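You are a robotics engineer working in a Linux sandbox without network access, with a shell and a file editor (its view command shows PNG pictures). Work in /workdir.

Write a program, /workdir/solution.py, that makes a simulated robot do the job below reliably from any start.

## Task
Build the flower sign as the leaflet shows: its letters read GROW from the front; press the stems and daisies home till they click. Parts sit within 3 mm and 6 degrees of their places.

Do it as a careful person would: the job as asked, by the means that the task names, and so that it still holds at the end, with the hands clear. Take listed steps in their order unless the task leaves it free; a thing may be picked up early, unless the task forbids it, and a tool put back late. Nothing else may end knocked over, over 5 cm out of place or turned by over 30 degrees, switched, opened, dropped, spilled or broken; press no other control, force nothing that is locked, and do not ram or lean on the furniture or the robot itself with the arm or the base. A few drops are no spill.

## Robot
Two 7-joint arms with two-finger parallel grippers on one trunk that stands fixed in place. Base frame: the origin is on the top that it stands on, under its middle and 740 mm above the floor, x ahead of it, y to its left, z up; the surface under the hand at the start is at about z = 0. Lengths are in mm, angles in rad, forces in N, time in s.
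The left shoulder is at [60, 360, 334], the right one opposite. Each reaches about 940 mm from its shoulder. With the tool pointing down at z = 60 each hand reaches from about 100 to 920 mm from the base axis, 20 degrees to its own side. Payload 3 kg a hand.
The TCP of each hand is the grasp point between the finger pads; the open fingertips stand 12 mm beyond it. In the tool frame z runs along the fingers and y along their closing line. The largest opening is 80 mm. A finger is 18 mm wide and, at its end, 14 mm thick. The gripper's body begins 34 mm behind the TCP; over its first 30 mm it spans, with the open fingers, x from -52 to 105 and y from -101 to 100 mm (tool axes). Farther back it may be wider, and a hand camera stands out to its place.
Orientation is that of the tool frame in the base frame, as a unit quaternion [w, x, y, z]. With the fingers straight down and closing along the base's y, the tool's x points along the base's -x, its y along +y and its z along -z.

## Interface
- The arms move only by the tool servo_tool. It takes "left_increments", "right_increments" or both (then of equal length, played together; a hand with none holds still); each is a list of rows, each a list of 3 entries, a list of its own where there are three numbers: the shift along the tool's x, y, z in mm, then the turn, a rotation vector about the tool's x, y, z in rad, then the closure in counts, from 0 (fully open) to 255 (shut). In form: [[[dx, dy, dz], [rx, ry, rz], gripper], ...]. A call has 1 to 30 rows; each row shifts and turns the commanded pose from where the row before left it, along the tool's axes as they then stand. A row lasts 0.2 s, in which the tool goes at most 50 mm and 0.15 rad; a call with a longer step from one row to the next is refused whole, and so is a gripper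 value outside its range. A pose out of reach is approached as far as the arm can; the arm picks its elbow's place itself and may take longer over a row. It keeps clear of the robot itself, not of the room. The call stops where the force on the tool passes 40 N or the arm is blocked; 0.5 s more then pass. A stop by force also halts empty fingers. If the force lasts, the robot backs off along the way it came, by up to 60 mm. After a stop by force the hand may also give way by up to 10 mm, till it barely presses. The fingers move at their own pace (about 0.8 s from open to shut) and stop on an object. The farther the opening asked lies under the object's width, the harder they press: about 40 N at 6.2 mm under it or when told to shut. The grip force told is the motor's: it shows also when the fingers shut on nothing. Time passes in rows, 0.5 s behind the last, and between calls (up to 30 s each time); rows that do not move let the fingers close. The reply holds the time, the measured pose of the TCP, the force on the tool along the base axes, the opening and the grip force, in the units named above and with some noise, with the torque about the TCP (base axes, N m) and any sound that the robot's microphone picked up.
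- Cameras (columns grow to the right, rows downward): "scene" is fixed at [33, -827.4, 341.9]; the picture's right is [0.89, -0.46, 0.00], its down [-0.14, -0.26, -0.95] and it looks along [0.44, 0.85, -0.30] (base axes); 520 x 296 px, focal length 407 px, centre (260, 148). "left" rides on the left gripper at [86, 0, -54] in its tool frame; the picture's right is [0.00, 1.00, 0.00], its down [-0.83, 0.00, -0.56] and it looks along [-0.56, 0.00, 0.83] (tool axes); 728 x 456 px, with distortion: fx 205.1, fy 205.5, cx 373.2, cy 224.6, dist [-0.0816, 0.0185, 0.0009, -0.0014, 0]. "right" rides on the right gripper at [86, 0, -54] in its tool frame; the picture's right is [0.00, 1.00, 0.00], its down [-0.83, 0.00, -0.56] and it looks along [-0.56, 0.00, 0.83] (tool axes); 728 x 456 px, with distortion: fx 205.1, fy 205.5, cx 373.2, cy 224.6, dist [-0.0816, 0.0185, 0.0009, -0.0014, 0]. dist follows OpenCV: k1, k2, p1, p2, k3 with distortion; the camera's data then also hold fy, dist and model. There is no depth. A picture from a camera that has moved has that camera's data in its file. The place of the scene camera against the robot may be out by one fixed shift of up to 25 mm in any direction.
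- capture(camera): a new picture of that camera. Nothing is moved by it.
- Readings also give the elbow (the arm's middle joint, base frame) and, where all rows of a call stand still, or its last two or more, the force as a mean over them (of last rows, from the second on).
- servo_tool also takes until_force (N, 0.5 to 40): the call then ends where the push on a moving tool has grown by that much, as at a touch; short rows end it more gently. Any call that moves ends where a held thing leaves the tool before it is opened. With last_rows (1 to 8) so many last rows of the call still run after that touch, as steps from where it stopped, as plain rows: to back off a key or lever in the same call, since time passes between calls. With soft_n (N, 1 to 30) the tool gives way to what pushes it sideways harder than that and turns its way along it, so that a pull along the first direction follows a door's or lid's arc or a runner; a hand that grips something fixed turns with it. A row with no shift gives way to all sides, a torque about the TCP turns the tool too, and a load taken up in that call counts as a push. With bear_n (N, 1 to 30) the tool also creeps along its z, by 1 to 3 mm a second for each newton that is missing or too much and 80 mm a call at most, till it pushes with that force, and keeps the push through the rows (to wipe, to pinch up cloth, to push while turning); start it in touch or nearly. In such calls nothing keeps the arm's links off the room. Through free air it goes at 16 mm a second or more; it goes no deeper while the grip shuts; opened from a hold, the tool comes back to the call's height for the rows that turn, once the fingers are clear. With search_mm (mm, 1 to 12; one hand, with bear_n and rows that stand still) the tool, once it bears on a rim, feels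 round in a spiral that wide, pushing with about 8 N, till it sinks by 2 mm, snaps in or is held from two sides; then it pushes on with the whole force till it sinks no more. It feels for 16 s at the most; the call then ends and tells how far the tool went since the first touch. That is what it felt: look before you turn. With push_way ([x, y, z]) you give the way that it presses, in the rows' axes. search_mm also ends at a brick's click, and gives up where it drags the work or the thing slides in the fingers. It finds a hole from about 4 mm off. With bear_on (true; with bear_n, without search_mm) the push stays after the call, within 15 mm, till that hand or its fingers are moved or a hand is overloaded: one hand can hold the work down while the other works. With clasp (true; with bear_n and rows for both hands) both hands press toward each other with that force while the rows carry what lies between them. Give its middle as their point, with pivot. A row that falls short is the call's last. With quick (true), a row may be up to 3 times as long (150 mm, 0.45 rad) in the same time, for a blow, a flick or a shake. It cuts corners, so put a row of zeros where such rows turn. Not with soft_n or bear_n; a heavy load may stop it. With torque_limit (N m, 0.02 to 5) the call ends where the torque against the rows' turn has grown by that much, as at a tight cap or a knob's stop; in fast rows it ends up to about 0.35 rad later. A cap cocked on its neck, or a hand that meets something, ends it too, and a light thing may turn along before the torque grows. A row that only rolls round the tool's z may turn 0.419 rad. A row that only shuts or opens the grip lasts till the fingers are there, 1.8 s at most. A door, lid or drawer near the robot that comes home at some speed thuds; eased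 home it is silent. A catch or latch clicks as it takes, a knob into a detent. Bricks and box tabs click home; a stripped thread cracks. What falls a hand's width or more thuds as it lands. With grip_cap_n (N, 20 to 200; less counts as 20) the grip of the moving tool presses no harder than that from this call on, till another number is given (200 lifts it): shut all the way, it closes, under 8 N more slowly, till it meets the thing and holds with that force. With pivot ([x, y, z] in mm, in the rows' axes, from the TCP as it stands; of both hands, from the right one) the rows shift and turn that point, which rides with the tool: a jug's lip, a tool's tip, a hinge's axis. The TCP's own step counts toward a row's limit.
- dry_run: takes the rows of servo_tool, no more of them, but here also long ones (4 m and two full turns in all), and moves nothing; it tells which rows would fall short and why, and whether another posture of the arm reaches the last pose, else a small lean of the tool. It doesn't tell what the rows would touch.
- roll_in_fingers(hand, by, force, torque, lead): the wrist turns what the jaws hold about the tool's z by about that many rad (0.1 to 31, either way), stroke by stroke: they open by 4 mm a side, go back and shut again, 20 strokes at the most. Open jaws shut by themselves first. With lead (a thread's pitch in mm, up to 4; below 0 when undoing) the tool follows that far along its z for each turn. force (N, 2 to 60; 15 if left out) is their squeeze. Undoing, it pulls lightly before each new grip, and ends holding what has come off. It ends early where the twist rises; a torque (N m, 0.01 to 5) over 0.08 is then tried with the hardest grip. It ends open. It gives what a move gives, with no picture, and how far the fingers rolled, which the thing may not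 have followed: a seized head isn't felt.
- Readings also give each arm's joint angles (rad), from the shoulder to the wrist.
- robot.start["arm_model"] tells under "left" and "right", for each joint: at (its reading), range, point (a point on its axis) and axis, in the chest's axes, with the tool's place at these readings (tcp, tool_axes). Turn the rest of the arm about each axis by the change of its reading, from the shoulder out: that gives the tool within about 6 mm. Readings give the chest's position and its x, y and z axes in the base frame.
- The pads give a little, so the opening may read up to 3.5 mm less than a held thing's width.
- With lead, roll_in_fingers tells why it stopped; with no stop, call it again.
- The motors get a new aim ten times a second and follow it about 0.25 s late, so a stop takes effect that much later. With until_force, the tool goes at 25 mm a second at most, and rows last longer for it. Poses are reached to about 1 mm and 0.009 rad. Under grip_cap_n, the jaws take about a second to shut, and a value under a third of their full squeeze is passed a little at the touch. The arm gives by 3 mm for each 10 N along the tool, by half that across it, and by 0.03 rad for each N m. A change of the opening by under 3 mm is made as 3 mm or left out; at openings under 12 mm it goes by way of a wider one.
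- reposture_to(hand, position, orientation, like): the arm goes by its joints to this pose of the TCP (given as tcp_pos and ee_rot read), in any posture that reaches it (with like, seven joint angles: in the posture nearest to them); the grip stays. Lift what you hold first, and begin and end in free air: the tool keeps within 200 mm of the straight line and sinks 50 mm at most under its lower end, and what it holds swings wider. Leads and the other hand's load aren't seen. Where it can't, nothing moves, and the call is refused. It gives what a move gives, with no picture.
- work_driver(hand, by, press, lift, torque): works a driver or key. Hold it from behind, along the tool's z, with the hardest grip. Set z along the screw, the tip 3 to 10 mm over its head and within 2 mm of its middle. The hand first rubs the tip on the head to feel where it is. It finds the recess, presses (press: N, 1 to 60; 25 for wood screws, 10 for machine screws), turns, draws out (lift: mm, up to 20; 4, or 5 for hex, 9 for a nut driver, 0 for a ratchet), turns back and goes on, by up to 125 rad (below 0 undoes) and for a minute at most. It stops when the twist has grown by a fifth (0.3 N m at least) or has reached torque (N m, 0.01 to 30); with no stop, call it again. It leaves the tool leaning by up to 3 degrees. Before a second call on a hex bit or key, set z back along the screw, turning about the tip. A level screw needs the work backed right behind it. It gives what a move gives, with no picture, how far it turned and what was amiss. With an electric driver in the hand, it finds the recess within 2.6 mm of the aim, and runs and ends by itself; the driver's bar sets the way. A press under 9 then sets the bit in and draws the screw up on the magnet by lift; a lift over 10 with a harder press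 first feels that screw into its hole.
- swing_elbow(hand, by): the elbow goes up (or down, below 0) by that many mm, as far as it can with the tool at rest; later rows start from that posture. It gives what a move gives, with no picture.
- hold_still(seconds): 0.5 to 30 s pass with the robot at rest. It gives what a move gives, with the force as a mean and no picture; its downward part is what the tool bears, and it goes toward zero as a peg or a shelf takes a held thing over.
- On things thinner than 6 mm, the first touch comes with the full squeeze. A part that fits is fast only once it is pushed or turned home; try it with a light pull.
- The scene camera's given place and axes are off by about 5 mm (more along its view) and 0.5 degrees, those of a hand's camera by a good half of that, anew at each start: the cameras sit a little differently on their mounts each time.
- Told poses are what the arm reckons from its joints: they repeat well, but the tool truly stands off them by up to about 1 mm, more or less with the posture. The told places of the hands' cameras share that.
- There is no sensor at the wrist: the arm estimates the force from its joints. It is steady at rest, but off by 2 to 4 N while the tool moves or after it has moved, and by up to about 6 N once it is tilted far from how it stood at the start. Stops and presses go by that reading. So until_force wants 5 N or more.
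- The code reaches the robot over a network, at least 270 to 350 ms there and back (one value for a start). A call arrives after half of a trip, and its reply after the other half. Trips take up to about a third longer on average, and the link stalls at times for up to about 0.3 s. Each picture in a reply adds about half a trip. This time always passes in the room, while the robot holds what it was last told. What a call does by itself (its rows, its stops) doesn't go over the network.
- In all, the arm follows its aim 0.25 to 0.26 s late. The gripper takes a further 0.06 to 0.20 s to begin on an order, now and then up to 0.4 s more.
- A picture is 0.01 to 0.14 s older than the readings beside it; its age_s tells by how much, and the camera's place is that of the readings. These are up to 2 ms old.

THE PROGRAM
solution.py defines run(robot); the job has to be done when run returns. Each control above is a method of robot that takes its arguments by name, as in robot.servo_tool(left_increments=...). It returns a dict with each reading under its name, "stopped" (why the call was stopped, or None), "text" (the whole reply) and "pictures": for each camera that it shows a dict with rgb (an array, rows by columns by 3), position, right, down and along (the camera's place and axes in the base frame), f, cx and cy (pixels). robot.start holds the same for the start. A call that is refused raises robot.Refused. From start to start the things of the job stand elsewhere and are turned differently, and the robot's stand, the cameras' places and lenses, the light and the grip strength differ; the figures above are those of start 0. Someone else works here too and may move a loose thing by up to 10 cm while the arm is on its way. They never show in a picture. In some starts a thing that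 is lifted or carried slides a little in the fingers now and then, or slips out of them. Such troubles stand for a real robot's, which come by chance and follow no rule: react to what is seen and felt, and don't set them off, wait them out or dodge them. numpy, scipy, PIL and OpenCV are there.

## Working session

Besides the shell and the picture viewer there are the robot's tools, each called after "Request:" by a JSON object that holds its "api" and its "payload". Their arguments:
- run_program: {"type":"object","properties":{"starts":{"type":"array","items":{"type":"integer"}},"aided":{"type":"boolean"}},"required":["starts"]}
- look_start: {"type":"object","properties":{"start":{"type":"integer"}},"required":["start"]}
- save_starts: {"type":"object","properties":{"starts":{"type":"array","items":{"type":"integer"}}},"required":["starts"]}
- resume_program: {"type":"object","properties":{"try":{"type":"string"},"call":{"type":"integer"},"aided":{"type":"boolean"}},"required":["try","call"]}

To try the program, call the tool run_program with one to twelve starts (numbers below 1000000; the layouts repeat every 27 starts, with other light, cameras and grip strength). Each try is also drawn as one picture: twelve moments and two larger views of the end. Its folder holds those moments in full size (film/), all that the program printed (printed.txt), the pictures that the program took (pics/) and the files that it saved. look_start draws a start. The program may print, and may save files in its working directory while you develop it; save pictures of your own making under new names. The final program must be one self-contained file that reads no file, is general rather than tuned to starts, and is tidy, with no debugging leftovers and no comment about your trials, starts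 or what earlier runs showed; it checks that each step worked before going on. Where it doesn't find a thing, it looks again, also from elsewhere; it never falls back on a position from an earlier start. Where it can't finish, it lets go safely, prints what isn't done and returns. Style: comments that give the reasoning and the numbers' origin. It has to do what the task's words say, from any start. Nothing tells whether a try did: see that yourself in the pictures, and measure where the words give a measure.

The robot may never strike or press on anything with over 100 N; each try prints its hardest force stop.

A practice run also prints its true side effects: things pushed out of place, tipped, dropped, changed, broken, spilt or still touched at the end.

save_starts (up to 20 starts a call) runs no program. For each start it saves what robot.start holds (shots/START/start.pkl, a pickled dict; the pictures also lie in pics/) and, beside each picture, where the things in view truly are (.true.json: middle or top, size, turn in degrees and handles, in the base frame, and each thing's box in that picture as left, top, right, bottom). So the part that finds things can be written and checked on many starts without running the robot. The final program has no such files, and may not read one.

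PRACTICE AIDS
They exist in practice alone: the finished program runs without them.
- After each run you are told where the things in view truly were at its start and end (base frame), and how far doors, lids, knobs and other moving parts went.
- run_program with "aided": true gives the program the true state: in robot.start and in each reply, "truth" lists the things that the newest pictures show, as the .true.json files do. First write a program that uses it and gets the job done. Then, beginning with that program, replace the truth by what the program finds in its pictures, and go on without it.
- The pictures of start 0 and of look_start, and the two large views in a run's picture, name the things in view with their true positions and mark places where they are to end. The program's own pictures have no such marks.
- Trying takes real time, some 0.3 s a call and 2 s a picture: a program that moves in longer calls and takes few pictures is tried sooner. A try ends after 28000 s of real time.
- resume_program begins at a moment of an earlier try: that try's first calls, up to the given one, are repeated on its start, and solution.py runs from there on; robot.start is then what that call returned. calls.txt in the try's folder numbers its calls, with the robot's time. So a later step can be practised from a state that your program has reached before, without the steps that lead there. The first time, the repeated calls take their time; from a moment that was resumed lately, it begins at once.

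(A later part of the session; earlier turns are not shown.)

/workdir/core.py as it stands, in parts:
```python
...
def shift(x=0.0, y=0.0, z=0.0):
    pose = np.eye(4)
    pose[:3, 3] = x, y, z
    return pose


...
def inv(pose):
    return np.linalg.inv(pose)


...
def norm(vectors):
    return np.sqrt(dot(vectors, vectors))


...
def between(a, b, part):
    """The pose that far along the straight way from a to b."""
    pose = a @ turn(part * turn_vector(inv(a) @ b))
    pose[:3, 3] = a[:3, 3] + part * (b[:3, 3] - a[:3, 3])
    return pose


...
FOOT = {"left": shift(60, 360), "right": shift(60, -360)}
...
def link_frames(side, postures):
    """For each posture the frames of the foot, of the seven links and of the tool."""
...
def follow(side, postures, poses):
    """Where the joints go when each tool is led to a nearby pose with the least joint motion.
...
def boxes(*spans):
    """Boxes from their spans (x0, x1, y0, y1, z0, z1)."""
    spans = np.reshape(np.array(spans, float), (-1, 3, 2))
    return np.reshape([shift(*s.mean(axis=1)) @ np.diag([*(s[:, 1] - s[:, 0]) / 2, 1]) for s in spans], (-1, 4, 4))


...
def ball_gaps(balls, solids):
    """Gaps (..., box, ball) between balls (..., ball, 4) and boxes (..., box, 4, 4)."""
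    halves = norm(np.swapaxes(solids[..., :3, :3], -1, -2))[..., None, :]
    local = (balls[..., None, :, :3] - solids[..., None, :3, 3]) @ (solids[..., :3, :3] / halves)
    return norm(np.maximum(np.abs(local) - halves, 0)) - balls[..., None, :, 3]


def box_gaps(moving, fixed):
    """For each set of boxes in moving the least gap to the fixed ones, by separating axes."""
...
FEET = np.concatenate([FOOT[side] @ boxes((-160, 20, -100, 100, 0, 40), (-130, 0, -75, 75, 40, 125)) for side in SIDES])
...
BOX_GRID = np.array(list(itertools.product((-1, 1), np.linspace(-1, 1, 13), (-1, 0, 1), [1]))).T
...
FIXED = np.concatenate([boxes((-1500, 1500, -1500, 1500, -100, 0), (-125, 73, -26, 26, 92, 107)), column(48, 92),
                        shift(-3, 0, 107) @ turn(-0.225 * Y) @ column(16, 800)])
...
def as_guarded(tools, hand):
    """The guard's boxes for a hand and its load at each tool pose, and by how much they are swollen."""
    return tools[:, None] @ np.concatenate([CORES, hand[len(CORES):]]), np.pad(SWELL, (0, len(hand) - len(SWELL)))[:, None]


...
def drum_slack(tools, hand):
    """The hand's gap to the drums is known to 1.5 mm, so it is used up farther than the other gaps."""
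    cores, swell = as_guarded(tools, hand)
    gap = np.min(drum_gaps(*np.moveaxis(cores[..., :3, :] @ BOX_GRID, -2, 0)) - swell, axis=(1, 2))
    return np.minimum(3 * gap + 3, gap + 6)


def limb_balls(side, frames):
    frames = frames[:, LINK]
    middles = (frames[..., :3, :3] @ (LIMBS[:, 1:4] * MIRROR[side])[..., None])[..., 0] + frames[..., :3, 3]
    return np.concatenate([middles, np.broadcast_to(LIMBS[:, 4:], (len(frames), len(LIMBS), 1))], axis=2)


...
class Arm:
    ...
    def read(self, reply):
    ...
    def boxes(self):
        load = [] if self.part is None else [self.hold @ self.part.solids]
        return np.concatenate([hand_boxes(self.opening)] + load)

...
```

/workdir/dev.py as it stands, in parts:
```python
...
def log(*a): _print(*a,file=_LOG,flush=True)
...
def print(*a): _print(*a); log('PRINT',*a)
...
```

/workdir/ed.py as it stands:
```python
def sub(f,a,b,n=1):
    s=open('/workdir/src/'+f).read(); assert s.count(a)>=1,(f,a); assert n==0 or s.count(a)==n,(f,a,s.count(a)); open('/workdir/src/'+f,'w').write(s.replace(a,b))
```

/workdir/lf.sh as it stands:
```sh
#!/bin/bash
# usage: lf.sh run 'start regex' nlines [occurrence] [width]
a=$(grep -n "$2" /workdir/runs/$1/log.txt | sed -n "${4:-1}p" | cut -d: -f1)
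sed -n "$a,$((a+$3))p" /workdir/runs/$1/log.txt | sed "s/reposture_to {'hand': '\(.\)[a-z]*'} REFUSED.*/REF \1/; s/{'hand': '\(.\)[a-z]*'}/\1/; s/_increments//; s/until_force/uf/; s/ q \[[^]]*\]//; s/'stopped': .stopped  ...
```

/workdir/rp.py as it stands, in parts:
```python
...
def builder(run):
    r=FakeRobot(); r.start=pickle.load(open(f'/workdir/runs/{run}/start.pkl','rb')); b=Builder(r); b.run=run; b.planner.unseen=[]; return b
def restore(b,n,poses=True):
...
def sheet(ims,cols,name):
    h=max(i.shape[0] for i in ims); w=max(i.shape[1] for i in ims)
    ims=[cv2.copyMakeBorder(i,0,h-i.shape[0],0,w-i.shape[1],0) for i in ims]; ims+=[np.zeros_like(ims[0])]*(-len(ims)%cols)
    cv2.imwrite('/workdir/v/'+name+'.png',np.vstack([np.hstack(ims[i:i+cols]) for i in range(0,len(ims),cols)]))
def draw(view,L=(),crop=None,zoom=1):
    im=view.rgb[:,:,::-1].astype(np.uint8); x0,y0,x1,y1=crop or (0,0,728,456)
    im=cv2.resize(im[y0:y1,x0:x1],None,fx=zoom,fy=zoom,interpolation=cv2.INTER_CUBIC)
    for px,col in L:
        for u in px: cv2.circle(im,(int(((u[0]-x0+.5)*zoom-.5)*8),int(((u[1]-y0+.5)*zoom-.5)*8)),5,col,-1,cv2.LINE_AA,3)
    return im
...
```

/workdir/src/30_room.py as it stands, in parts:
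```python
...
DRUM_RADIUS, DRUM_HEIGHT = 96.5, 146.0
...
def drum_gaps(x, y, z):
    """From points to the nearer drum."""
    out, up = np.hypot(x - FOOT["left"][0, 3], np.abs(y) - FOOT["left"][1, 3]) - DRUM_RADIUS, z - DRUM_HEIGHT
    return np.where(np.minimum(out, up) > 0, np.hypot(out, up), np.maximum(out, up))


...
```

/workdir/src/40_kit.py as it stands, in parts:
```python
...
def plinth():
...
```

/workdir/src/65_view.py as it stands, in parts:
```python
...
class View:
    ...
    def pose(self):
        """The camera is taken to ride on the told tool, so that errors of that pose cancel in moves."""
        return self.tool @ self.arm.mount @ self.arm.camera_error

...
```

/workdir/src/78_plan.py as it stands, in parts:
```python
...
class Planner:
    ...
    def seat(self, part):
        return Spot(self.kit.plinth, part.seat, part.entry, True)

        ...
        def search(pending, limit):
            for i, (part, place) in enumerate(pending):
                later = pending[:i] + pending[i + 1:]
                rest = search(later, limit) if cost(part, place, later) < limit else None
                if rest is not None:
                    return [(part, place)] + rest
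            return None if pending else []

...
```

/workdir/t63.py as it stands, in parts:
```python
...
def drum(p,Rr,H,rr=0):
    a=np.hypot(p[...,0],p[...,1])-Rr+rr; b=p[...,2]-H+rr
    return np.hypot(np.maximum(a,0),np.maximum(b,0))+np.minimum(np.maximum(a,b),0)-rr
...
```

```bash
cd /workdir; cat src/30_room.py src/50_reach.py
```

```text
# --------------------------------------------------------------------------------------------
# Clearances. A box is a pose whose axes are as long as its half sides; a ball is (x, y, z, r).
# --------------------------------------------------------------------------------------------

FAR = 40.0  # gaps wider than this are not told apart


def boxes(*spans):
    """Boxes from their spans (x0, x1, y0, y1, z0, z1)."""
    spans = np.reshape(np.array(spans, float), (-1, 3, 2))
    return np.reshape([shift(*s.mean(axis=1)) @ np.diag([*(s[:, 1] - s[:, 0]) / 2, 1]) for s in spans], (-1, 4, 4))


def column(radius, height, count=4):
    """So many boxes that together make an upright prism with twice as many sides."""
    side = radius * np.tan(np.pi / 2 / count)
    return spins(2 * count)[:count] @ boxes((-radius, radius, -side, side, 0, height))


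def ball_gaps(balls, solids):
    """Gaps (..., box, ball) between balls (..., ball, 4) and boxes (..., box, 4, 4)."""
    halves = norm(np.swapaxes(solids[..., :3, :3], -1, -2))[..., None, :]
    local = (balls[..., None, :, :3] - solids[..., None, :3, 3]) @ (solids[..., :3, :3] / halves)
    return norm(np.maximum(np.abs(local) - halves, 0)) - balls[..., None, :, 3]


def box_gaps(moving, fixed):
    """For each set of boxes in moving the least gap to the fixed ones, by separating axes."""
    hulls = np.concatenate([moving[..., :3, 3], norm(norm(moving[..., :3, :3]))[..., None]], axis=-1)
    case, j, i = np.nonzero(ball_gaps(hulls, fixed) < FAR)
    a, b = moving[case, i, :3], fixed[j, :3]
    edges = np.concatenate([a[..., :3], b[..., :3]], axis=2)
    ways = unit(edges.transpose(0, 2, 1))
    axes = unit(np.concatenate([ways, np.cross(ways[:, :3, None], ways[:, None, 3:]).reshape(-1, 9, 3)], axis=1))
    gaps = np.abs(axes @ (a - b)[..., 3:])[..., 0] - np.abs(axes @ edges).sum(axis=2)
    least = np.full(len(moving), FAR)
    np.minimum.at(least, case, np.where(norm(axes) > 0.5, gaps, -np.inf).max(axis=1))
    return least


# The gripper in its tool frame, measured from the other hand's pictures: the body in two steps,
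# the small box opposite the camera, the camera and its stalk.
PALM = boxes((-22, 22, -101, 101, -50, -34), (-30, 30, -101, 101, -110, -50), (-52, -28, -16, 16, -82, -46),
             (75, 111, -20, 20, -83, -48), (30, 75, -15, 15, -100, -72))
# A finger is 14 mm thick at its end; behind the pad it slants outward by 32 degrees.
FINGER = np.concatenate([boxes((-9.6, 9.6, 0, 14.3, -6, 12)),
                         shift(0, 14.3, -6) @ turn(np.radians(32) * X) @ boxes((-10, 10, -13, 0, -30, 0))])
# Balls that cover the right arm's links, each in its link's frame: (link, x, y, z, r).
LIMBS = np.array([
    (0, 0, 0, 60, 75), (0, -60, 0, 60, 70), (0, 0, 0, 10, 78),
    (1, 0, -88, 0, 65), (1, 0, -30, 0, 66), (1, 0, 0, -60, 60), (1, 0, 0, -120, 60), (1, 0, 0, -170, 60),
    (2, 0, 0, 30, 66), (2, 0, 0, 88, 65), (2, 0, -60, 20, 57), (2, 0, -120, 0, 57), (2, 0, -170, 0, 57),
    (3, 0, 0, -60, 50), (3, 0, 0, -100, 57), (3, 82, 60, 0, 52), (3, 82, 20, 0, 55),
    (4, 0, 0, 20, 55), (4, 0, 0, 60, 52), (4, -82, 95, 0, 57), (4, -82, 60, 0, 55),
    (5, 0, 55, 0, 55), (5, 0, 75, 0, 50), (5, 0, 0, -220, 57), (5, 0, 50, -180, 50), (5, 0, 80, -140, 30),
    (5, 0, 88, -95, 30), (5, 0, 95, -50, 30),
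    (6, 0, 0, 10, 51), (6, 88, 30, 0, 51), (6, 88, -10, 0, 51),
    (7, 0, 0, 70, 44), (7, 0, -40, 70, 25), (7, 0, -70, 70, 22)], float)
LINK = LIMBS[:, 0].astype(int)
# The left arm is the mirror image: that flips z in links 2, 4 and 6, and y in the others.
MIRROR = {"right": 1.0, "left": np.where(np.isin(LINK, (2, 4, 6))[:, None], [1, 1, -1], [1, -1, 1])}
FEET = np.concatenate([FOOT[side] @ boxes((-160, 20, -100, 100, 0, 40), (-130, 0, -75, 75, 40, 125)) for side in SIDES])
# The robot guards itself by shapes of its own, which dry runs show: a drum round each foot, and
# for a hand these boxes and those of the fingers, each swollen by so many mm.
DRUM_RADIUS, DRUM_HEIGHT = 96.5, 146.0
CORES = boxes((-11.5, 11.5, -93, 93, -61, -47), (-11, 11, -81, 81, -111, -70), (-52, -28, -16, 16, -78, -45),
              (92.5, 98.5, -4.5, 4.5, -77.5, -66), (30, 75, -15, 15, -100, -72))
SWELL = np.array([16, 23, 8, 19.5, 0, 7, 7, 7, 7])
BOX_GRID = np.array(list(itertools.product((-1, 1), np.linspace(-1, 1, 13), (-1, 0, 1), [1]))).T
# What never moves: the table, and the mast between the arms with its foot, its plate and its
# pole, which leans back by 0.225 rad.
FIXED = np.concatenate([boxes((-1500, 1500, -1500, 1500, -100, 0), (-125, 73, -26, 26, 92, 107)), column(48, 92),
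                        shift(-3, 0, 107) @ turn(-0.225 * Y) @ column(16, 800)])

# Least gaps in mm: robot to itself, links to things, hand to things on its way and at its work.
SELF_GAP, ARM_GAP, TRAVEL_GAP, WORK_GAP = -10.0, 8.0, 16.0, 1.5
# The shapes only roughly match those of the robot's own guard: it stops a servo move at a gap of
# -10 to 5 mm, where a dry run has the last word, and refuses a change of posture under 14 mm.
SPARE = 14.0 - SELF_GAP


def hand_boxes(opening):
    finger = shift(y=opening / 2) @ FINGER
    return np.concatenate([PALM, finger, spins(2)[1] @ finger])


def as_guarded(tools, hand):
    """The guard's boxes for a hand and its load at each tool pose, and by how much they are swollen."""
    return tools[:, None] @ np.concatenate([CORES, hand[len(CORES):]]), np.pad(SWELL, (0, len(hand) - len(SWELL)))[:, None]


def drum_gaps(x, y, z):
    """From points to the nearer drum."""
    out, up = np.hypot(x - FOOT["left"][0, 3], np.abs(y) - FOOT["left"][1, 3]) - DRUM_RADIUS, z - DRUM_HEIGHT
    return np.where(np.minimum(out, up) > 0, np.hypot(out, up), np.maximum(out, up))


def drum_slack(tools, hand):
    """The hand's gap to the drums is known to 1.5 mm, so it is used up farther than the other gaps."""
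    cores, swell = as_guarded(tools, hand)
    gap = np.min(drum_gaps(*np.moveaxis(cores[..., :3, :] @ BOX_GRID, -2, 0)) - swell, axis=(1, 2))
    return np.minimum(3 * gap + 3, gap + 6)


def limb_balls(side, frames):
    frames = frames[:, LINK]
    middles = (frames[..., :3, :3] @ (LIMBS[:, 1:4] * MIRROR[side])[..., None])[..., 0] + frames[..., :3, 3]
    return np.concatenate([middles, np.broadcast_to(LIMBS[:, 4:], (len(frames), len(LIMBS), 1))], axis=2)


def gaps_between(balls, others):
    return norm(balls[..., :, None, :3] - others[..., None, :, :3]) - balls[..., :, None, 3] - others[..., None, :, 3]


class Room:
    """What one arm has to keep clear of: the things on the table and the rest of the robot."""

    def __init__(self, side, things, other_posture, other_hand, shunned):
        self.side, self.shunned = side, shunned
        self.things = np.concatenate([FIXED, *things])
        frames = link_frames(OTHER[side], other_posture)
        self.balls = limb_balls(OTHER[side], frames)[0]
        self.solids = frames[0, 8] @ other_hand

    def hand_gap(self, poses, hand):
        """The gap from the hand's boxes to the things, at each tool pose."""
        return box_gaps(np.asarray(poses)[:, None] @ hand, self.things)

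    def arm_slack(self, postures, hand):
        """By how much each posture keeps more than the least gaps, that of hand to things aside."""
        frames = link_frames(self.side, postures)
        tools, balls = frames[:, 8], limb_balls(self.side, frames)
        moving, wrist, (cores, swell) = balls[:, LINK >= 2], balls[:, LINK >= 5], as_guarded(tools, hand)
        own = [gaps_between(balls[:, LINK <= 2], wrist), drum_gaps(*np.moveaxis(wrist[..., :3], 2, 0)) - wrist[..., 3] + 5,
               ball_gaps(balls[:, LINK <= 5], cores) - swell, ball_gaps(self.balls, cores) - swell,
               gaps_between(moving, self.balls), ball_gaps(moving, self.solids) - 5, box_gaps(tools[:, None] @ hand, self.solids) - 8]
        # The gap to things is better known than that to the guard, so a millimetre there counts double.
        slacks = [gaps - SELF_GAP for gaps in own] + [drum_slack(tools, hand), 2 * (ball_gaps(moving, self.things) - ARM_GAP)]
        return np.min([slack.reshape(len(tools), -1).min(axis=1) for slack in slacks], axis=0)

    def travel_slack(self, postures, hand):
        poses = link_frames(self.side, postures)[:, 8]
        return np.minimum(self.arm_slack(postures, hand) - SPARE, self.hand_gap(poses, hand) - TRAVEL_GAP)


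# --------------------------------------------------------------------------------------------
# Choosing postures and the ways between them.
# --------------------------------------------------------------------------------------------

JOINT_MARGIN = 0.05  # rad kept from a joint's end
# A station: the tool's pose at the work, and the free pose and posture from which it goes there.
Station = namedtuple("Station", "cost choice work hover posture")


def posture_cost(side, postures):
    """Low for joints well inside their ranges and an elbow that is up."""
    cramped = np.maximum(0, 1 - joint_room(postures) / 0.45) ** 2
    elbow = link_frames(side, postures)[:, 4, 2, 3]
    # With the wrist bent past straight the joints run fast, and getting there takes long.
    bent_back = np.clip((0.25 - postures[:, 5]) / 0.25, 0, 1)
    return cramped.sum(axis=1) + np.maximum(0, 600 - elbow) / 400 + 0.4 * bent_back


def best_station(room, works, hovers, costs, hand, load, now):
    """The best of several straight ways from a hover pose to a work pose, or None.

    The hand's gaps to the things are the caller's business. Postures are tried in the order of
    their cost, a few at a time, as checking one takes far longer than finding it.
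    """
    if not len(works):
        return None
    for station in room.shunned:
        near = (norm(works[:, :3, 3] - station.work[:3, 3]) < 15) & (norm(turn_vector(inv(station.work) @ works)) < 0.18)
        costs = costs + 2.0 * near
    postures, choice = postures_for(room.side, works)
    # A big change of posture takes the hand high and wide, where a part that slips would fall far.
    change = norm(postures - now)
    cost = costs[choice] + posture_cost(room.side, postures) + 0.04 * change + 0.02 * change ** 2 * (len(load) > 0)
    order = np.argsort(cost)
    order = order[joint_room(postures[order]).min(axis=1) > JOINT_MARGIN]
    best = None
    for batch in np.split(order, [n for n in (12, 48, 150, 400, 800, 1600) if n < len(order)]):
        if not len(batch) or best is not None and cost[batch[0]] > best.cost - 0.1:
            break
        slack = room.arm_slack(postures[batch], hand)
        batch, slack = batch[slack > 0], slack[slack > 0]
        way, cramp, last = postures[batch], 0 * slack, slack
        for part in (0.5, 1.0):
            if not len(batch):
                break
            way, arrived = follow(room.side, way, (1 - part) * works[choice[batch]] + part * hovers[choice[batch]])
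            last = room.arm_slack(way, np.concatenate([hand, load]))
            slack = np.minimum(slack, last)
            cramp = np.maximum(cramp, posture_cost(room.side, way) - posture_cost(room.side, postures[batch]))
            keep = arrived & (slack > 0) & (joint_room(way).min(axis=1) > JOINT_MARGIN)
            batch, way, slack, cramp, last = (values[keep] for values in (batch, way, slack, cramp, last))
        if len(batch):
            total = cost[batch] + cramp + np.interp(slack, (0, 8, 15, 30), (7, 4, 1, 0))
            total += np.interp(last - SPARE, (-8, 0, 6), (2, 0.5, 0))
            total += sum(np.exp(-(norm(way - station.posture) / 0.5) ** 2) for station in room.shunned)
            i = np.argmin(total)
            if best is None or total[i] < best.cost:
                k = choice[batch[i]]
                best = Station(total[i], k, works[k], hovers[k], way[i])
    return best


READY = np.array([0, -0.3, 0, 1.8, 0, 1.6, 0])  # the hand points down, half a metre over the table
SWEEP = np.array([750, 750, 550, 550, 280, 330, 130.0])  # about how many mm the hand goes for a radian of each joint


class WayFinder:
    """Finds postures, joined by straight lines in the joints, that lead from start to goal.

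    As things may have been moved, the hand keeps over a height between its ends. Tight ends are
    put up with, but from there the gaps are to widen till they have a berth to spare.
    """

    def __init__(self, room, start, goal, hand, height, widening, berth):
        self.room, self.hand, self.height, self.widening, self.berth = room, hand, height, widening, berth
        self.ends = np.array([start, goal])
        self.tools = link_frames(room.side, self.ends)[:, 8]
        self.slack = room.travel_slack(self.ends, hand)

    def underside(self, poses):
        solids = poses[:, None] @ self.hand
        return np.min(solids[..., 2, 3] - np.abs(solids[..., 2, :3]).sum(axis=-1), axis=1)

    def is_clear(self, postures):
        poses = link_frames(self.room.side, postures)[:, 8]
        ramps = self.underside(self.tools) + norm(poses[:, None, :2, 3] - self.tools[:, :2, 3]) - 25
        wanted = np.minimum(self.slack - 2, 0) + self.widening * norm((postures[:, None] - self.ends) * SWEEP)
        free = self.room.travel_slack(postures, self.hand) > np.minimum(wanted.min(axis=1), self.berth)
        return free & (self.underside(poses) > np.minimum(ramps.min(axis=1), self.height))

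    def reach(self, a, b):
        """How far it is clear from one posture toward another: b itself if all the way."""
        line = np.linspace(a, b, int(norm((b - a) * SWEEP) / 16) + 2)
        for first in range(1, len(line), 20):
            clear = self.is_clear(line[first:first + 20])
            if not clear.all():
                return line[max(first + np.argmin(clear) - 2, 0)]
        return b

    def shortest_through(self, nodes):
        """The shortest way is checked leg by leg, and blocked legs are struck out till one is left."""
        nodes = np.concatenate([self.ends, nodes[self.is_clear(nodes) & (joint_room(nodes).min(axis=1) > 0)]])
        lengths, clear = norm((nodes[:, None] - nodes) * SWEEP) + 150, set()  # each stop counts as 150 mm
        while (came_from := dijkstra(lengths, indices=1, return_predecessors=True)[1])[0] >= 0:
            way = [0]
            while way[-1] != 1:
                way.append(came_from[way[-1]])
            for i, j in zip(way, way[1:]):
                if (i, j) not in clear and not np.array_equal(self.reach(nodes[i], nodes[j]), nodes[j]):
                    lengths[i, j] = lengths[j, i] = 0
                    break
                clear |= {(i, j), (j, i)}
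            else:
                return nodes[way]
        return None

    def grow_trees(self, count):
        """Grows a tree of legs from each end, toward random aims and the other tree, till they meet."""
        random, trees = np.random.default_rng(0), [[[end]] for end in self.ends]
        for _ in range(count):
            trees.reverse()
            aim = trees[0][random.integers(len(trees[0]))][-1] + random.choice([0.3, 0.8]) * random.normal(size=7)
            aim = np.clip(aim, LOWEST + 0.1, HIGHEST - 0.1)
            for tree in trees:
                branch = tree[np.argmin(norm((np.array([branch[-1] for branch in tree]) - aim) * SWEEP))]
                aim = self.reach(branch[-1], aim)
                tree.append(branch + [aim])
            if np.array_equal(trees[0][-1][-1], aim):
                return np.array(trees[0][-1][1:-1] + trees[1][-1][1:])
        return None

    def way(self, effort):
        """The way, or None. Most lead by the ends lifted straight up, or unfolded toward READY."""
        if self.slack[1] < -SPARE - 2:
            return None
        lifted = [follow(self.room.side, self.ends, shift(z=up) @ self.tools)[0] for up in (70, 160, 260)]
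        unfolded = [self.ends + part * (READY - self.ends) * [0, 1, 0, 1, 0, 1, 0] for part in (0.5, 1.0)]
        nodes = np.concatenate(lifted + unfolded + [[READY]])
        way = self.shortest_through(nodes)
        grown = self.grow_trees(effort) if way is None else None
        return way if grown is None else self.shortest_through(np.concatenate([nodes, grown]))


def short_legs(side, a, b):
    """Splits a leg till the tool stays well within what reposture_to allows (200 mm aside, 50 down)."""
    track = link_frames(side, np.linspace(a, b, 15))[:, 8][:, :3, 3]
    aside = norm(track - np.linspace(track[0], track[-1], 15)).max()
    if aside < 150 and track[:, 2].min() > min(track[0, 2], track[-1, 2]) - 35:
        return [b]
    return short_legs(side, a, (a + b) / 2) + short_legs(side, (a + b) / 2, b)
```

```bash
cd /workdir; cat rp.py | head -50; cat src/20_kinematics.py | head -50; grep -l "start35\|start89" -r runs --include=calls.txt | head; ls runs | grep -E "start(8|35|62|89|116)$"; for r in $(ls runs | grep -E "start(8|35|62|89|116)$"); do grep -h "=== TAKE G\|PRINT" runs/$r/log.txt | head -5; done
```

```text
"""offline replay of dev runs"""
import pickle,glob,time,sys,os
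exec(''.join(open(f).read() for f in sorted(glob.glob('/workdir/src/[0-9]*.py'))))
np.set_printoptions(precision=2,suppress=True,linewidth=200)
class FakeRobot:
    class Refused(Exception): pass
def builder(run):
    r=FakeRobot(); r.start=pickle.load(open(f'/workdir/runs/{run}/start.pkl','rb')); b=Builder(r); b.run=run; b.planner.unseen=[]; return b
def restore(b,n,poses=True):
    st=pickle.load(open(f'/workdir/runs/{b.run}/view%03d.pkl'%n,'rb')); T={t.name:t for t in b.kit.things}
    for s,a in b.arms.items():
        for k,v in st['arms'][s].items(): setattr(a,k,v)
        a.part=a.part and T[a.part]
    if poses:
        for t in b.kit.things: t.pose=st['poses'][t.name]
        for p in b.kit.parts: p.fitted=p.name in st['fitted']
    v=View(st['pic'],b.arms[st['side']],b.sight.arms); v.st=st; v.n=n; return v
def nviews(run): return len(glob.glob(f'/workdir/runs/{run}/view*.pkl'))
def thing(b,name): return [t for t in b.kit.things if t.name.startswith(name)][0]
def desc(t): return '%s%s%.0f%s %.1f'%(t.side[0],'w' if t.grasp.width>50 else '',np.degrees(np.arcsin(t.grasp.pose[2,0])),'@' if abs(t.grasp.pose[0,3])>9 else '',t.cost)
def sheet(ims,cols,name):
    h=max(i.shape[0] for i in ims); w=max(i.shape[1] for i in ims)
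    ims=[cv2.copyMakeBorder(i,0,h-i.shape[0],0,w-i.shape[1],0) for i in ims]; ims+=[np.zeros_like(ims[0])]*(-len(ims)%cols)
    cv2.imwrite('/workdir/v/'+name+'.png',np.vstack([np.hstack(ims[i:i+cols]) for i in range(0,len(ims),cols)]))
def draw(view,L=(),crop=None,zoom=1):
    im=view.rgb[:,:,::-1].astype(np.uint8); x0,y0,x1,y1=crop or (0,0,728,456)
    im=cv2.resize(im[y0:y1,x0:x1],None,fx=zoom,fy=zoom,interpolation=cv2.INTER_CUBIC)
    for px,col in L:
        for u in px: cv2.circle(im,(int(((u[0]-x0+.5)*zoom-.5)*8),int(((u[1]-y0+.5)*zoom-.5)*8)),5,col,-1,cv2.LINE_AA,3)
    return im
def around(view,pt,half):
    c=view.pixels(np.array(pt)[None])[0]; x=int(np.clip(c[0]-half,0,728-2*half)); y=int(np.clip(c[1]-half,0,456-2*half)); return x,y,x+2*half,y+2*half
def overlay(v,shape,pose,solids,half=60,zoom=4,reach=3,crop=None):
    l=lines_of(shape,pose,v,solids); L=[]
    if len(l.points):
        px=v.pixels(apply(pose,l.points)); m,pl=find_edges(l,pose,reach); q=px+m[:,None]*l.across
        L=[(px,(0,255,0)),(q[pl>.25],(0,0,255)),(q[pl<=.25],(255,255,0))]
    return draw(v,L,crop or around(v,apply(pose,shape.middle),half),zoom)
# --------------------------------------------------------------------------------------------
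# Kinematics. The joint axes in robot.start["arm_model"] are those of a Franka arm; these are its
# link lengths as modified Denavit-Hartenberg rows (a, d, sine of the twist).
# --------------------------------------------------------------------------------------------

LINKS = [(0, 334, 0), (0, 0, -1), (0, 316, 1), (82.5, 0, 1), (-82.5, 384, -1), (0, 0, 1), (88, 0, 1)]
TOOL = shift(z=207) @ np.diag([-1.0, -1.0, 1.0, 1.0])
FOOT = {"left": shift(60, 360), "right": shift(60, -360)}
# Link angle = reading * SIGN + ZERO.
SIGN = {"left": np.array([-1.0, 1, -1, -1, -1, -1, -1]), "right": np.array([1.0, 1, 1, -1, 1, -1, 1])}
ZERO = np.array([0, 0, 0, 0, 0, np.pi, 0])
LOWEST = np.array([-2.862, -1.728, -2.862, 0.105, -2.862, -0.576, -3.648])
HIGHEST = np.array([2.862, 1.728, 2.862, 3.037, 2.862, 3.124, 2.077])
ROLLS = np.linspace(LOWEST[6] + 0.1, HIGHEST[6] - 0.1, 64)  # the spare freedom, in 5 degree steps


def link_frames(side, postures):
    """For each posture the frames of the foot, of the seven links and of the tool."""
    angles = np.atleast_2d(postures) * SIGN[side] + ZERO
    frames = np.empty((len(angles), 9, 4, 4))
    frames[:, 0] = FOOT[side]
    for i, (a, d, twist) in enumerate(LINKS):
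        joint = np.tile(np.eye(4), (len(angles), 1, 1))
        joint[:, 0, 0] = joint[:, 1, 1] = np.cos(angles[:, i])
        joint[:, 1, 0] = np.sin(angles[:, i])
        joint[:, 0, 1] = -joint[:, 1, 0]
        flat = 1 - abs(twist)
        link = np.array([[1, 0, 0, a], [0, flat, -twist, -twist * d], [0, twist, flat, flat * d], [0, 0, 0, 1]])
        frames[:, i + 1] = frames[:, i] @ link @ joint
    frames[:, 8] = frames[:, 7] @ TOOL
    return frames


def tool_pose(side, posture):
    return link_frames(side, posture)[0, 8]


def joint_room(postures):
    return np.minimum(postures - LOWEST, HIGHEST - postures)


def postures_for(side, poses):
    """All postures that reach the tool poses, and for each the number of its pose.

    With the last joint given, the wrist's middle is known; its distance from the shoulder gives
    the elbow's angle, and the wrist and the shoulder then have two solutions each.
    """
    flange = inv(FOOT[side] @ shift(z=LINKS[0][1])) @ np.asarray(poses) @ inv(TOOL)
    number = np.repeat(np.arange(len(flange)), len(ROLLS))
    t7 = np.tile(ROLLS * SIGN[side][6], len(flange))[:, None]
020_start35
028_start89
PRINT Setback: the R does not show at its place
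=== TAKE G l15@ cost 3.7  real 653
PRINT Setback: the plinth does not show at its place
PRINT Setback: the plinth does not show at its place
PRINT Setback: the white daisy does not show at its place
```

```bash
cd /workdir; cat > t82.py <<'E'
from rp import *
import re
run='033_start143'; b=builder(run); L=open(f'runs/{run}/log.txt').read().split('\n')
last=None
for l in L:
    m=re.search(r'view(\d+) ',l)
    if m: last=int(m.group(1))
    m=re.search(r'fall short.*short by ([\d.]+) mm',l)
    if m:
        v=restore(b,last); arm=b.arms[v.st['side']]; part=arm.part; seat=b.kit.plinth.pose@part.seat
        work=seat@inv(arm.hold); stop=shift(z=float(m.group(1)))@work
        way=np.array([between(arm.pose,shift(z=arm.pose[2,3]-work[2,3])@work,f) for f in (0.5,1)]+[shift(z=h)@stop for h in np.linspace(arm.pose[2,3]-stop[2,3],0,8)])
        q=arm.posture[None]
        for w in way: q=follow(arm.side,q,w[None])[0]
        hand=arm.boxes(); cores,swell=as_guarded(stop[None],hand); balls=limb_balls(arm.side,link_frames(arm.side,q))[0]
        pts=(cores[0][:,:3,:]@BOX_GRID)
        print(arm.side[0],'short',m.group(1),'tcp',stop[:3,3].round(),'z axis',stop[:3,2],'drum %.0f'%drum_slack(stop[None],hand)[0],
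          'mast',[int(box_gaps(cores[:,i:i+1],FIXED[1:])[0]-swell[i,0]) for i in range(len(swell))][:9],'feet',int(box_gaps(cores,FEET)[0]),'links-mast %.0f'%ball_gaps(balls,FIXED[1:]).min(), 'load low %.1f'%pts[9:,2].min(),'hand low %.0f'%(pts[:9,2].min(axis=1)-swell[:9,0]).min())
print(seat[:3,3])
E
timeout 300 python3 t82.py; grep -A45 "=== TAKE G" runs/028_start89/log.txt | grep "dry\|PUT\|DONE\|PRESS\|DIP" | cut -c1-200
```

```text
l short 8.0 tcp [ -19. -181.  102.] z axis [ 0.71  0.04 -0.71] drum 23 mast [24, 17, 32, 20, 40, 33, 33, 33, 33] feet 8 links-mast 44 load low 25.0 hand low 80
l short 9.0 tcp [ -19. -181.  103.] z axis [ 0.7   0.04 -0.71] drum 23 mast [24, 17, 32, 20, 40, 33, 33, 33, 33] feet 8 links-mast 84 load low 26.0 hand low 81
r short 10.0 tcp [ -18. -181.  104.] z axis [ 0.71  0.04 -0.71] drum 22 mast [24, 17, 32, 20, 40, 33, 33, 33, 33] feet 8 links-mast 123 load low 27.0 hand low 82
r short 10.0 tcp [ -18. -182.  104.] z axis [ 0.7   0.05 -0.71] drum 21 mast [24, 17, 32, 20, 40, 33, 33, 33, 33] feet 7 links-mast 143 load low 27.0 hand low 81
r short 15.0 tcp [ -36. -183.  102.] z axis [ 0.87  0.05 -0.49] drum 44 mast [24, 17, 32, 20, 40, 33, 33, 33, 33] feet 6 links-mast 99 load low 32.0 hand low 71
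r short 15.0 tcp [ -36. -183.  102.] z axis [ 0.87  0.05 -0.5 ] drum 44 mast [24, 17, 32, 20, 40, 33, 33, 33, 33] feet 6 links-mast 84 load low 32.0 hand low 72
r short 12.0 tcp [ -36. -183.   99.] z axis [ 0.7   0.04 -0.71] drum 35 mast [24, 17, 32, 20, 40, 33, 33, 33, 33] feet 6 links-mast 142 load low 29.0 hand low 77
r short 10.0 tcp [ -36. -183.   97.] z axis [ 0.69  0.04 -0.72] drum 35 mast [24, 17, 32, 20, 40, 33, 33, 33, 33] feet 6 links-mast 142 load low 27.0 hand low 75
r short 9.0 tcp [ -36. -183.   97.] z axis [ 0.7   0.04 -0.71] drum 35 mast [24, 17, 32, 20, 40, 33, 33, 33, 33] feet 6 links-mast 106 load low 26.0 hand low 55
r short 7.0 tcp [ -35. -183.   95.] z axis [ 0.7   0.04 -0.71] drum 35 mast [24, 17, 32, 20, 40, 33, 33, 33, 33] feet 6 links-mast 105 load low 24.0 hand low 54
r short 6.0 tcp [ -35. -183.   94.] z axis [ 0.96  0.06 -0.27] drum 49 mast [24, 17, 32, 20, 40, 33, 33, 33, 33] feet 6 links-mast 102 load low 23.0 hand low 47
r short 12.0 tcp [ -36. -183.  100.] z axis [ 0.96  0.06 -0.27] drum 49 mast [24, 17, 32, 20, 40, 33, 33, 33, 33] feet 6 links-mast 31 load low 29.0 hand low 54
[ -16.99 -181.76   28.  ]
  #123 dry l {'every row is in reach': ''}
=== PUT G seat
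  #142 dry l {'every row is in reach': ''}
DIP G x 0.37 y -0.07 z 4.8 of 11.0 free 
PRESS 10 z 1.4 
```

```bash
cd /workdir; cat >> t82.py <<'E'
print()
last=None
for l in L:
    m=re.search(r'view(\d+) ',l)
    if m: last=int(m.group(1))
    m=re.search(r'fall short.*short by ([\d.]+) mm',l)
    if m:
        v=restore(b,last); arm=b.arms[v.st['side']]; part=arm.part; seat=b.kit.plinth.pose@part.seat
        stop=shift(z=float(m.group(1)))@seat@inv(arm.hold)
        cores,swell=as_guarded(stop[None],arm.boxes()); out=[]
        for i in (0,1):
            c=np.array(list(itertools.product((-1,1),(-1,1),(-1,1),[1])))@cores[0,i,:3].T-FOOT['right'][:3,3]
            c=c[np.argsort(c[:,1])[:4]]; out.append(' '.join('(%.0f %.0f %.0f)'%tuple(p) for p in c[np.argsort(c[:,2])]))
        print(arm.side[0],' | '.join(out))
E
timeout 300 python3 t82.py | tail -12; cat p_guard.py | head -60; grep -n "FEET" src/*.py | cut -c1-120
```

```text
l (-115 83 127) (-124 83 137) (-98 84 143) (-108 84 153) | (-131 94 144) (-116 95 159) (-160 93 173) (-144 93 188)
l (-114 83 128) (-124 83 138) (-98 84 144) (-108 84 154) | (-131 94 145) (-115 95 160) (-160 93 174) (-144 94 189)
r (-114 83 129) (-124 83 139) (-98 84 145) (-107 84 155) | (-130 94 146) (-115 95 161) (-159 92 175) (-144 93 190)
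r (-113 83 129) (-123 82 139) (-97 84 145) (-107 83 155) | (-130 93 146) (-114 94 161) (-159 92 175) (-143 93 190)
r (-137 81 116) (-149 81 123) (-126 82 136) (-138 81 143) | (-157 92 127) (-147 93 147) (-193 90 148) (-182 91 167)
r (-137 81 116) (-149 80 123) (-126 82 136) (-138 81 143) | (-158 92 127) (-147 93 147) (-193 90 148) (-182 90 167)
r (-132 82 125) (-141 81 135) (-115 83 141) (-125 82 151) | (-148 93 142) (-132 94 157) (-177 91 171) (-161 92 186)
r (-131 81 123) (-141 81 133) (-115 82 139) (-124 82 149) | (-147 93 140) (-132 93 155) (-176 91 169) (-160 92 184)
r (-131 82 123) (-141 81 132) (-115 83 139) (-124 82 149) | (-147 93 139) (-132 94 155) (-176 91 168) (-161 92 184)
r (-131 82 120) (-140 81 130) (-114 83 137) (-124 82 147) | (-147 93 137) (-131 94 153) (-176 91 167) (-160 92 182)
r (-138 82 95) (-152 81 99) (-132 82 117) (-145 81 121) | (-161 92 102) (-200 90 113) (-155 92 123) (-194 90 134)
r (-138 81 101) (-152 80 105) (-132 82 123) (-145 81 127) | (-161 92 108) (-200 89 119) (-155 92 129) (-194 90 140)

import pickle,re,time
def run(robot):
    b=Builder(robot); L,R=b.arms['left'],b.arms['right']
    for arm in b.arms.values(): arm.move(shift(z=420 - arm.pose[2, 3]) @ arm.pose)
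    foot=FOOT['right'][:3,3]
    b.travel(R,raised('right',foot+np.array([.6,.8,0])))
    rng=np.random.default_rng(int(robot.start['left_tcp_pos'][0]*10)%1000+int(time.time())%1000); D=[]
    t0=time.time()
    for yaw0,opening in ((0.9,55),(0.9+np.pi,55),(0.9+np.pi/2,25),(0.9-np.pi/2,25),(0.9,0),(0.9+np.pi,0)):
        tool=shift(330,-130,400)@turn(yaw0*Z)@DOWN
        st=best_station(b.planner.room('left'),tool[None],tool[None],np.zeros(1),L.boxes(),NO_LOAD,L.posture)
        if not st: print('no station',yaw0); continue
        try: b.travel(L,st.posture)
        except Trouble as e: print(e); continue
        L.grip(opening); H=as_guarded(hand_boxes(L.opening)); n=0
        while n<130:
            az=rng.uniform(0.2,1.4); way=np.array([np.cos(az),np.sin(az),0]); z=rng.choice([rng.uniform(12,40),rng.uniform(12,170)])
            lean=np.radians(rng.uniform(-35,76)); yaw=yaw0+rng.uniform(-1.2,1.2)
            rot=turn(yaw*Z)@turn(lean*Y)@DOWN
            rs=np.arange(330,60,-2.); P=np.array([shift(*(foot+r*way+z*Z))@rot for r in rs])
            g=box_gaps(P[:,None]@H,GUARDS)
            if g.min()>-15: continue
            k=np.argmax(g<28)
            if k==0: continue
            poses=[shift(z=150)@P[k],P[k]]+[shift(*(-6*i*way))@P[k] for i in range(1,15)]
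            q=L.posture[None]; qs=[]; ok=True
            for i in range(1,9): q,arr=follow('left',q,between(L.pose,poses[0],i/8)[None])
            for p in poses[1:]:
                q,arr=follow('left',q,p[None]); qs.append(q[0]); ok&=arr[0] and joint_room(q).min()>0.03
            if not ok and rng.random()<0.97: continue
            rows=[]; here=L.pose
            for p in poses:
                c=inv(here)@p; rows.append([c[:3,3].tolist(),turn_vector(c).tolist(),L.closure]); here=p
            r=robot.dry_run(left_increments=rows); n+=1
            msg=[v for k_,v in r.items() if 'fall short' in k_]
            D.append(dict(poses=np.array(poses),qs=np.array(qs),oq=R.posture,op=L.opening,msg=msg[0] if msg else '',way=way,ok=ok))
        pickle.dump(D,open('probe.pkl','wb')); print(yaw0,len(D),time.time()-t0)
src/30_room.py:62:FEET = np.concatenate([FOOT[side] @ boxes((-160, 20, -100, 100, 0, 40), (-130, 0, -75, 75, 40, 125)) f
src/65_view.py:59:        self.solids = np.concatenate([FIXED[1:], FEET, arm.pose @ hand_boxes(arm.opening)[[0, 5, 6, 7,
src/75_sight.py:71:        solids = np.concatenate([FEET, FIXED, *hiding, *others])
src/78_plan.py:148:        solids = np.concatenate([FEET, FIXED[1:], *self.sight.solids(part)])
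src/78_plan.py:156:            gap = box_gaps((pose @ part.solids)[None], np.concatenate([FEET, FIXED[1:], *self.sight.s
src/78_plan.py:242:        others, middle = np.concatenate([FEET, FIXED[1:], *self.sight.solids(part)]), part.middle()
```

```bash
cd /workdir; python3 - <<'E'
from ed import sub
sub('30_room.py','''def drum_gaps(x, y, z):
    """From points to the nearer drum."""
    out, up = np.hypot(x - FOOT["left"][0, 3], np.abs(y) - FOOT["left"][1, 3]) - DRUM_RADIUS, z - DRUM_HEIGHT
    return np.where(np.minimum(out, up) > 0, np.hypot(out, up), np.maximum(out, up))
''','''def drum_gaps(x, y, z):
    """From points to the nearer drum, or to the block behind it."""
    x, y = x - FOOT["left"][0, 3], np.abs(y) - FOOT["left"][1, 3]
    gaps = []
    for beyond in ([np.hypot(x, y) - DRUM_RADIUS, z - DRUM_HEIGHT], [np.abs(x + 70) - 65, np.abs(y) - 70, z - 120]):
        gaps.append(np.linalg.norm(np.maximum(beyond, 0), axis=0) + np.minimum(np.max(beyond, axis=0), 0))
    return np.minimum(*gaps)
''')
sub('30_room.py','''a drum round each foot, and
# for a hand these boxes''','''a drum round each foot with a
# block behind it, and for a hand these boxes''')
E
timeout 100 python3 t82.py | head -12 | cut -c1-90; grep -n "===\|PRINT\|INSPECT\|ORDER" runs/033_start147/log.txt | cut -c1-150 | tail -n +18 | head -70
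```

```text
l short 8.0 tcp [ -19. -181.  102.] z axis [ 0.71  0.04 -0.71] drum 0 mast [24, 17, 32, 20
l short 9.0 tcp [ -19. -181.  103.] z axis [ 0.7   0.04 -0.71] drum 2 mast [24, 17, 32, 20
r short 10.0 tcp [ -18. -181.  104.] z axis [ 0.71  0.04 -0.71] drum 3 mast [24, 17, 32, 2
r short 10.0 tcp [ -18. -182.  104.] z axis [ 0.7   0.05 -0.71] drum 1 mast [24, 17, 32, 2
r short 15.0 tcp [ -36. -183.  102.] z axis [ 0.87  0.05 -0.49] drum -11 mast [24, 17, 32,
r short 15.0 tcp [ -36. -183.  102.] z axis [ 0.87  0.05 -0.5 ] drum -11 mast [24, 17, 32,
r short 12.0 tcp [ -36. -183.   99.] z axis [ 0.7   0.04 -0.71] drum -7 mast [24, 17, 32, 
r short 10.0 tcp [ -36. -183.   97.] z axis [ 0.69  0.04 -0.72] drum -10 mast [24, 17, 32,
r short 9.0 tcp [ -36. -183.   97.] z axis [ 0.7   0.04 -0.71] drum -10 mast [24, 17, 32, 
r short 7.0 tcp [ -35. -183.   95.] z axis [ 0.7   0.04 -0.71] drum -9 mast [24, 17, 32, 2
r short 6.0 tcp [ -35. -183.   94.] z axis [ 0.96  0.06 -0.27] drum -9 mast [24, 17, 32, 2
r short 12.0 tcp [ -36. -183.  100.] z axis [ 0.96  0.06 -0.27] drum -10 mast [24, 17, 32,
276:=== PUT O seat
306:=== DONE
307:=== TAKE W l24 cost 1.3  real 1346
325:=== PUT W seat
353:=== DONE
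364:ORDER ['long stem', 'short stem'] 1s
365:=== TAKE long stem l30 cost 1.4  real 1455
382:=== PUT long stem seat
387:=== DROP long stem [378.  431.5 396.7]
390:PRINT Setback: the long stem slipped out of the fingers
406:INSPECT long stem
420:ORDER ['long stem', 'short stem'] 6s
421:=== PUSH long stem l push 13.5 from [350. 395.   4.] by [12. 43.  0.]
435:=== PUSHED
451:INSPECT long stem
462:=== PUSH long stem l push 13.2 from [363. 373.   4.] by [  0. -45.   0.]
475:=== PUSHED
493:INSPECT long stem
503:=== PUSH long stem l push 13.2 from [356. 373.   4.] by [12. 43.  0.]
515:=== PUSHED
532:INSPECT long stem
543:=== PUSH long stem l push 13.2 from [368. 378.   4.] by [12. 43.  0.]
556:=== PUSHED
572:INSPECT long stem
586:=== PUSH long stem l push 13.2 from [368. 379.   4.] by [12. 43.  0.]
599:=== PUSHED
615:INSPECT long stem
629:=== PUSH long stem l push 13.2 from [368. 378.   4.] by [12. 43.  0.]
642:=== PUSHED
658:INSPECT long stem
673:=== PUSH long stem l push 13.2 from [368. 378.   4.] by [12. 43.  0.]
685:=== PUSHED
701:INSPECT long stem
716:=== PUSH long stem l push 13.4 from [371. 371.   4.] by [12. 43.  0.]
730:=== PUSHED
748:INSPECT long stem
759:=== PUSH long stem l push 13.4 from [371. 371.   4.] by [12. 43.  0.]
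769:=== PUSHED
787:INSPECT long stem
802:=== PUSH long stem l push 13.2 from [368. 378.   4.] by [12. 43.  0.]
815:=== PUSHED
832:INSPECT long stem
846:=== PUSH long stem l push 13.5 from [371. 371.   4.] by [12. 43.  0.]
858:=== PUSHED
874:INSPECT long stem
889:=== PUSH long stem l push 13.2 from [368. 378.   4.] by [12. 43.  0.]
902:=== PUSHED
918:INSPECT long stem
932:=== PUSH long stem l push 13.3 from [368. 378.   4.] by [12. 43.  0.]
945:=== PUSHED
962:INSPECT long stem
976:=== PUSH long stem l push 13.4 from [371. 371.   4.] by [12. 43.  0.]
986:=== PUSHED
1004:INSPECT long stem
1019:=== PUSH long stem l push 13.4 from [371. 371.   4.] by [12. 43.  0.]
1029:=== PUSHED
1047:INSPECT long stem
1062:=== PUSH long stem l push 13.4 from [371. 371.   4.] by [12. 43.  0.]
1072:=== PUSHED
1089:INSPECT long stem
1103:=== PUSH long stem l push 13.4 from [371. 371.   4.] by [12. 43.  0.]
1113:=== PUSHED
1130:INSPECT long stem
1143:=== PUSH long stem l push 13.4 from [371. 371.   4.] by [12. 43.  0.]
1153:=== PUSHED
1171:INSPECT long stem
1185:=== PUSH long stem l push 13.2 from [368. 378.   4.] by [12. 43.  0.]
1198:=== PUSHED
1199:PRINT Giving up: there were too many setbacks
1204:PRINT Not in place: long stem, short stem, pot for the long stem, pot for the short stem, white daisy, purple daisy
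```

```bash
cd /workdir; ./lf.sh 033_start147 '=== PUSH long' 42 4 200; ./lf.sh 033_start147 '=== PUSH long' 12 9 200; python3 - <<'E'
from rp import *
import re
run='033_start147'; b=builder(run)
L=open(f'runs/{run}/log.txt').read().split('\n')
ns=[int(re.search(r'view(\d+)',l).group(1)) for l in L[388:420]+L[540:572] if 'view' in l]
print(ns); ims=[]
for n in [ns[0],ns[2],ns[4],ns[5]]:
    v=restore(b,n); ims.append(draw(v,[],None,1))
sheet(ims,2,'a')
E
```

```text
=== PUSH long stem l push 13.2 from [368. 378. 4.] by [12. 43. 0.]
station 1.2 opening +9 [ 1.36 0.26 -1.24 2.72 0.68 0.91 0.02]
#379 879.5 repos l [347.2 266.3 111. ] F [ 0.1 -0.2 -0.8] w 0.0 31.8 dq 0.03 
#380 881.6 repos l [355.4 294.3 81. ] F [ 0.8 -2.6 -1.2] w 0.0 31.3 dq 0.03 
#381 883.1 repos l [364.9 294.3 88.3] F [-0.4 -2.3 -2.3] w 0.0 32.1 dq 0.04 
#382 884.2 repos l [353.4 311.2 83. ] F [ 1.2 -3.6 -1.7] w 0.0 31.9 dq 0.05 
#384 view070 left
refit long stem m 0.55 n 140 moved [ 0.4 -0. -0. ] err [-2.4 7.3 0. ] tilt 90.0/90
#386 889.8 servo {'left': 5, 'uf': 12} [352.5 311.4 17.7] F [ 0.9 -3. -0.5] w 0.0 31.6 
#387 892.4 servo {'left': 9, 'uf': 8} [364.4 355. 17.4] F [ 1. -2.5 -2.1] w 0.0 31.8 
#388 893.4 servo {'left': 1} [363. 350.6 17.6] F [ 0.3 -2.5 -1.4] w 0.0 31.3 
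#389 895.8 servo {'left': 8} [363.3 350.9 122.5] F [-0.4 -2.1 -2.6] w 0.0 31.0 
=== PUSHED
#390 897.5 repos l [389.2 459.2 241.2] F [-1. -2.8 -2.2] w 0.0 31.7 dq 0.05 
#392 view071 left
#393 906.2 repos l [380. 574.9 189.8] F [-0.8 -0.4 -0.8] w 0.0 31.6 dq 0.02 
#395 view072 left
refit plinth m 0.41 n 311 moved [-0.3 -0.1 -0. ] err [-0.1 -0.2 -0. ] tilt 0.0/0 dyaw -0.4
refit letter holder m 0.66 n 534 moved [ 0. 0.4 -0. ] err [ 0.3 0.2 -0.5] tilt 0.0/0 dyaw 0.2
refit flower holder m 0.01 n 6 moved [ 0. -0. 0.] no truth
refit leaflet m 0.57 n 304 moved [ 1. -1.5 0. ] err [ 0.7 -1. 0. ] tilt 0.0/0 dyaw -0.7
refit short stem m 0.10 n 17 moved [-1.2 0.1 -0. ] err [-1.1 -3.2 0. ] tilt 0.1/0
refit pot for the long stem m 0.63 n 153 moved [-0.5 -0.5 0. ] err [-0.4 -0.4 0. ] tilt 1.0/0
refit pot for the short stem m 0.00 n 0 moved [0. 0. 0.] err [-1.6 -0.3 0.1] tilt 0.5/0
refit white daisy m 0.18 n 32 moved [-0.1 -2.6 0. ] err [-0.8 -2.6 0.2] tilt 0.3/0
refit purple daisy m 0.25 n 56 moved [ 0. -0.8 0. ] err [-0.7 -1.2 0.2] tilt 0.2/0
find long stem m 0.56 n 202 1.1s [350. 433. 4.] err [-0. -0.8 0. ] tilt 90.0/90
seat long stem m 0.16 n 181 [ 0.1 1.4 -0.5 -2.5 -0.3 0.1] True
INSPECT long stem
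way 4 stops 2s
#396 913.3 repos l [379.5 574.5 349.7] F [-1.1 -1.4 -0.7] w 0.0 31.4 dq 0.04 
#397 917.5 repos l [638.1 473. 515.4] F [ 0.3 2. -2.1] w 0.0 31.2 dq 0.07 
#398 920.0 repos l [370.7 330.5 201. ] F [ 1. 0.8 -0.1] w 0.0 31.1 dq 0.07 
#399 921.6 repos l [371.5 330.4 131.1] F [-0.1 1. -0.6] w 0.0 31.6 dq 0.07 
#401 view073 left
find long stem m 0.50 n 161 0.6s [395. 299. 4.] err [ 2.8 -9.3 0. ] tilt 90.0/90
#402 927.7 repos l [434.2 -20.9 516.3] F [ 0.8 -5.3 -3.1] w 0.0 31.2 dq 0.03 
#403 930.6 repos l [370.2 300.3 187.1] F [ 0.3 0. -0.7] w 0.0 31.3 dq 0.05 
#404 932.1 repos l [371. 299.8 117.9] F [ 0.6 0.1 -0.2] w 0.0 31.3 dq 0.03 
#406 view074 left
find long stem m 0.50 n 313 0.5s [389. 315. 4.] err [-2.5 7.5 0. ] tilt 90.0/90
inspected long stem [0.57 0.14 0.12 0.12 0.16 0.02 0.02 0.29 0.29 0.02 0.02 0.01] err [-2.5 7.5 0. ] tilt 90.0/90
=== PUSH long stem l push 13.4 from [371. 371. 4.] by [12. 43. 0.]
station 1.4 opening +9 [ 2.21 -0.31 -2.16 2.7 -0.29 0.8 0.36]
#519 1175.0 repos l [350.1 306.8 62.6] F [ 1.3 -2.9 -1.6] w 0.0 31.4 dq 0.01 
#521 view095 left
refit long stem m 0.64 n 177 moved [ 0.3 -0.1 0. ] err [-0.2 0.1 0. ] tilt 90.0/90
#523 1179.9 servo {'left': 4, 'uf': 12} [350.5 306.9 17.5] F [ 0. -2.7 -1.6] w 0.0 31.3 
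#524 1182.5 servo {'left': 9, 'uf': 8} [362.5 350.9 18. ] F [ 0.3 -3.5 -1.5] w 0.0 31.8 
#525 1183.5 servo {'left': 1} [361.4 346. 17.7] F [ 1.4 -2.6 -1.4] w 0.0 31.3 
#526 1185.6 servo {'left': 7} [361.6 346.1 102.4] F [ 0.6 -2.7 -1. ] w 0.0 31.7 
=== PUSHED
#527 1187.4 repos l [415.6 434.3 242. ] F [ 0.8 -3.3 -1.6] w 0.0 31.2 dq 0.14 
#529 view096 left
[51, 52, 53, 54, 70, 71, 72]
```

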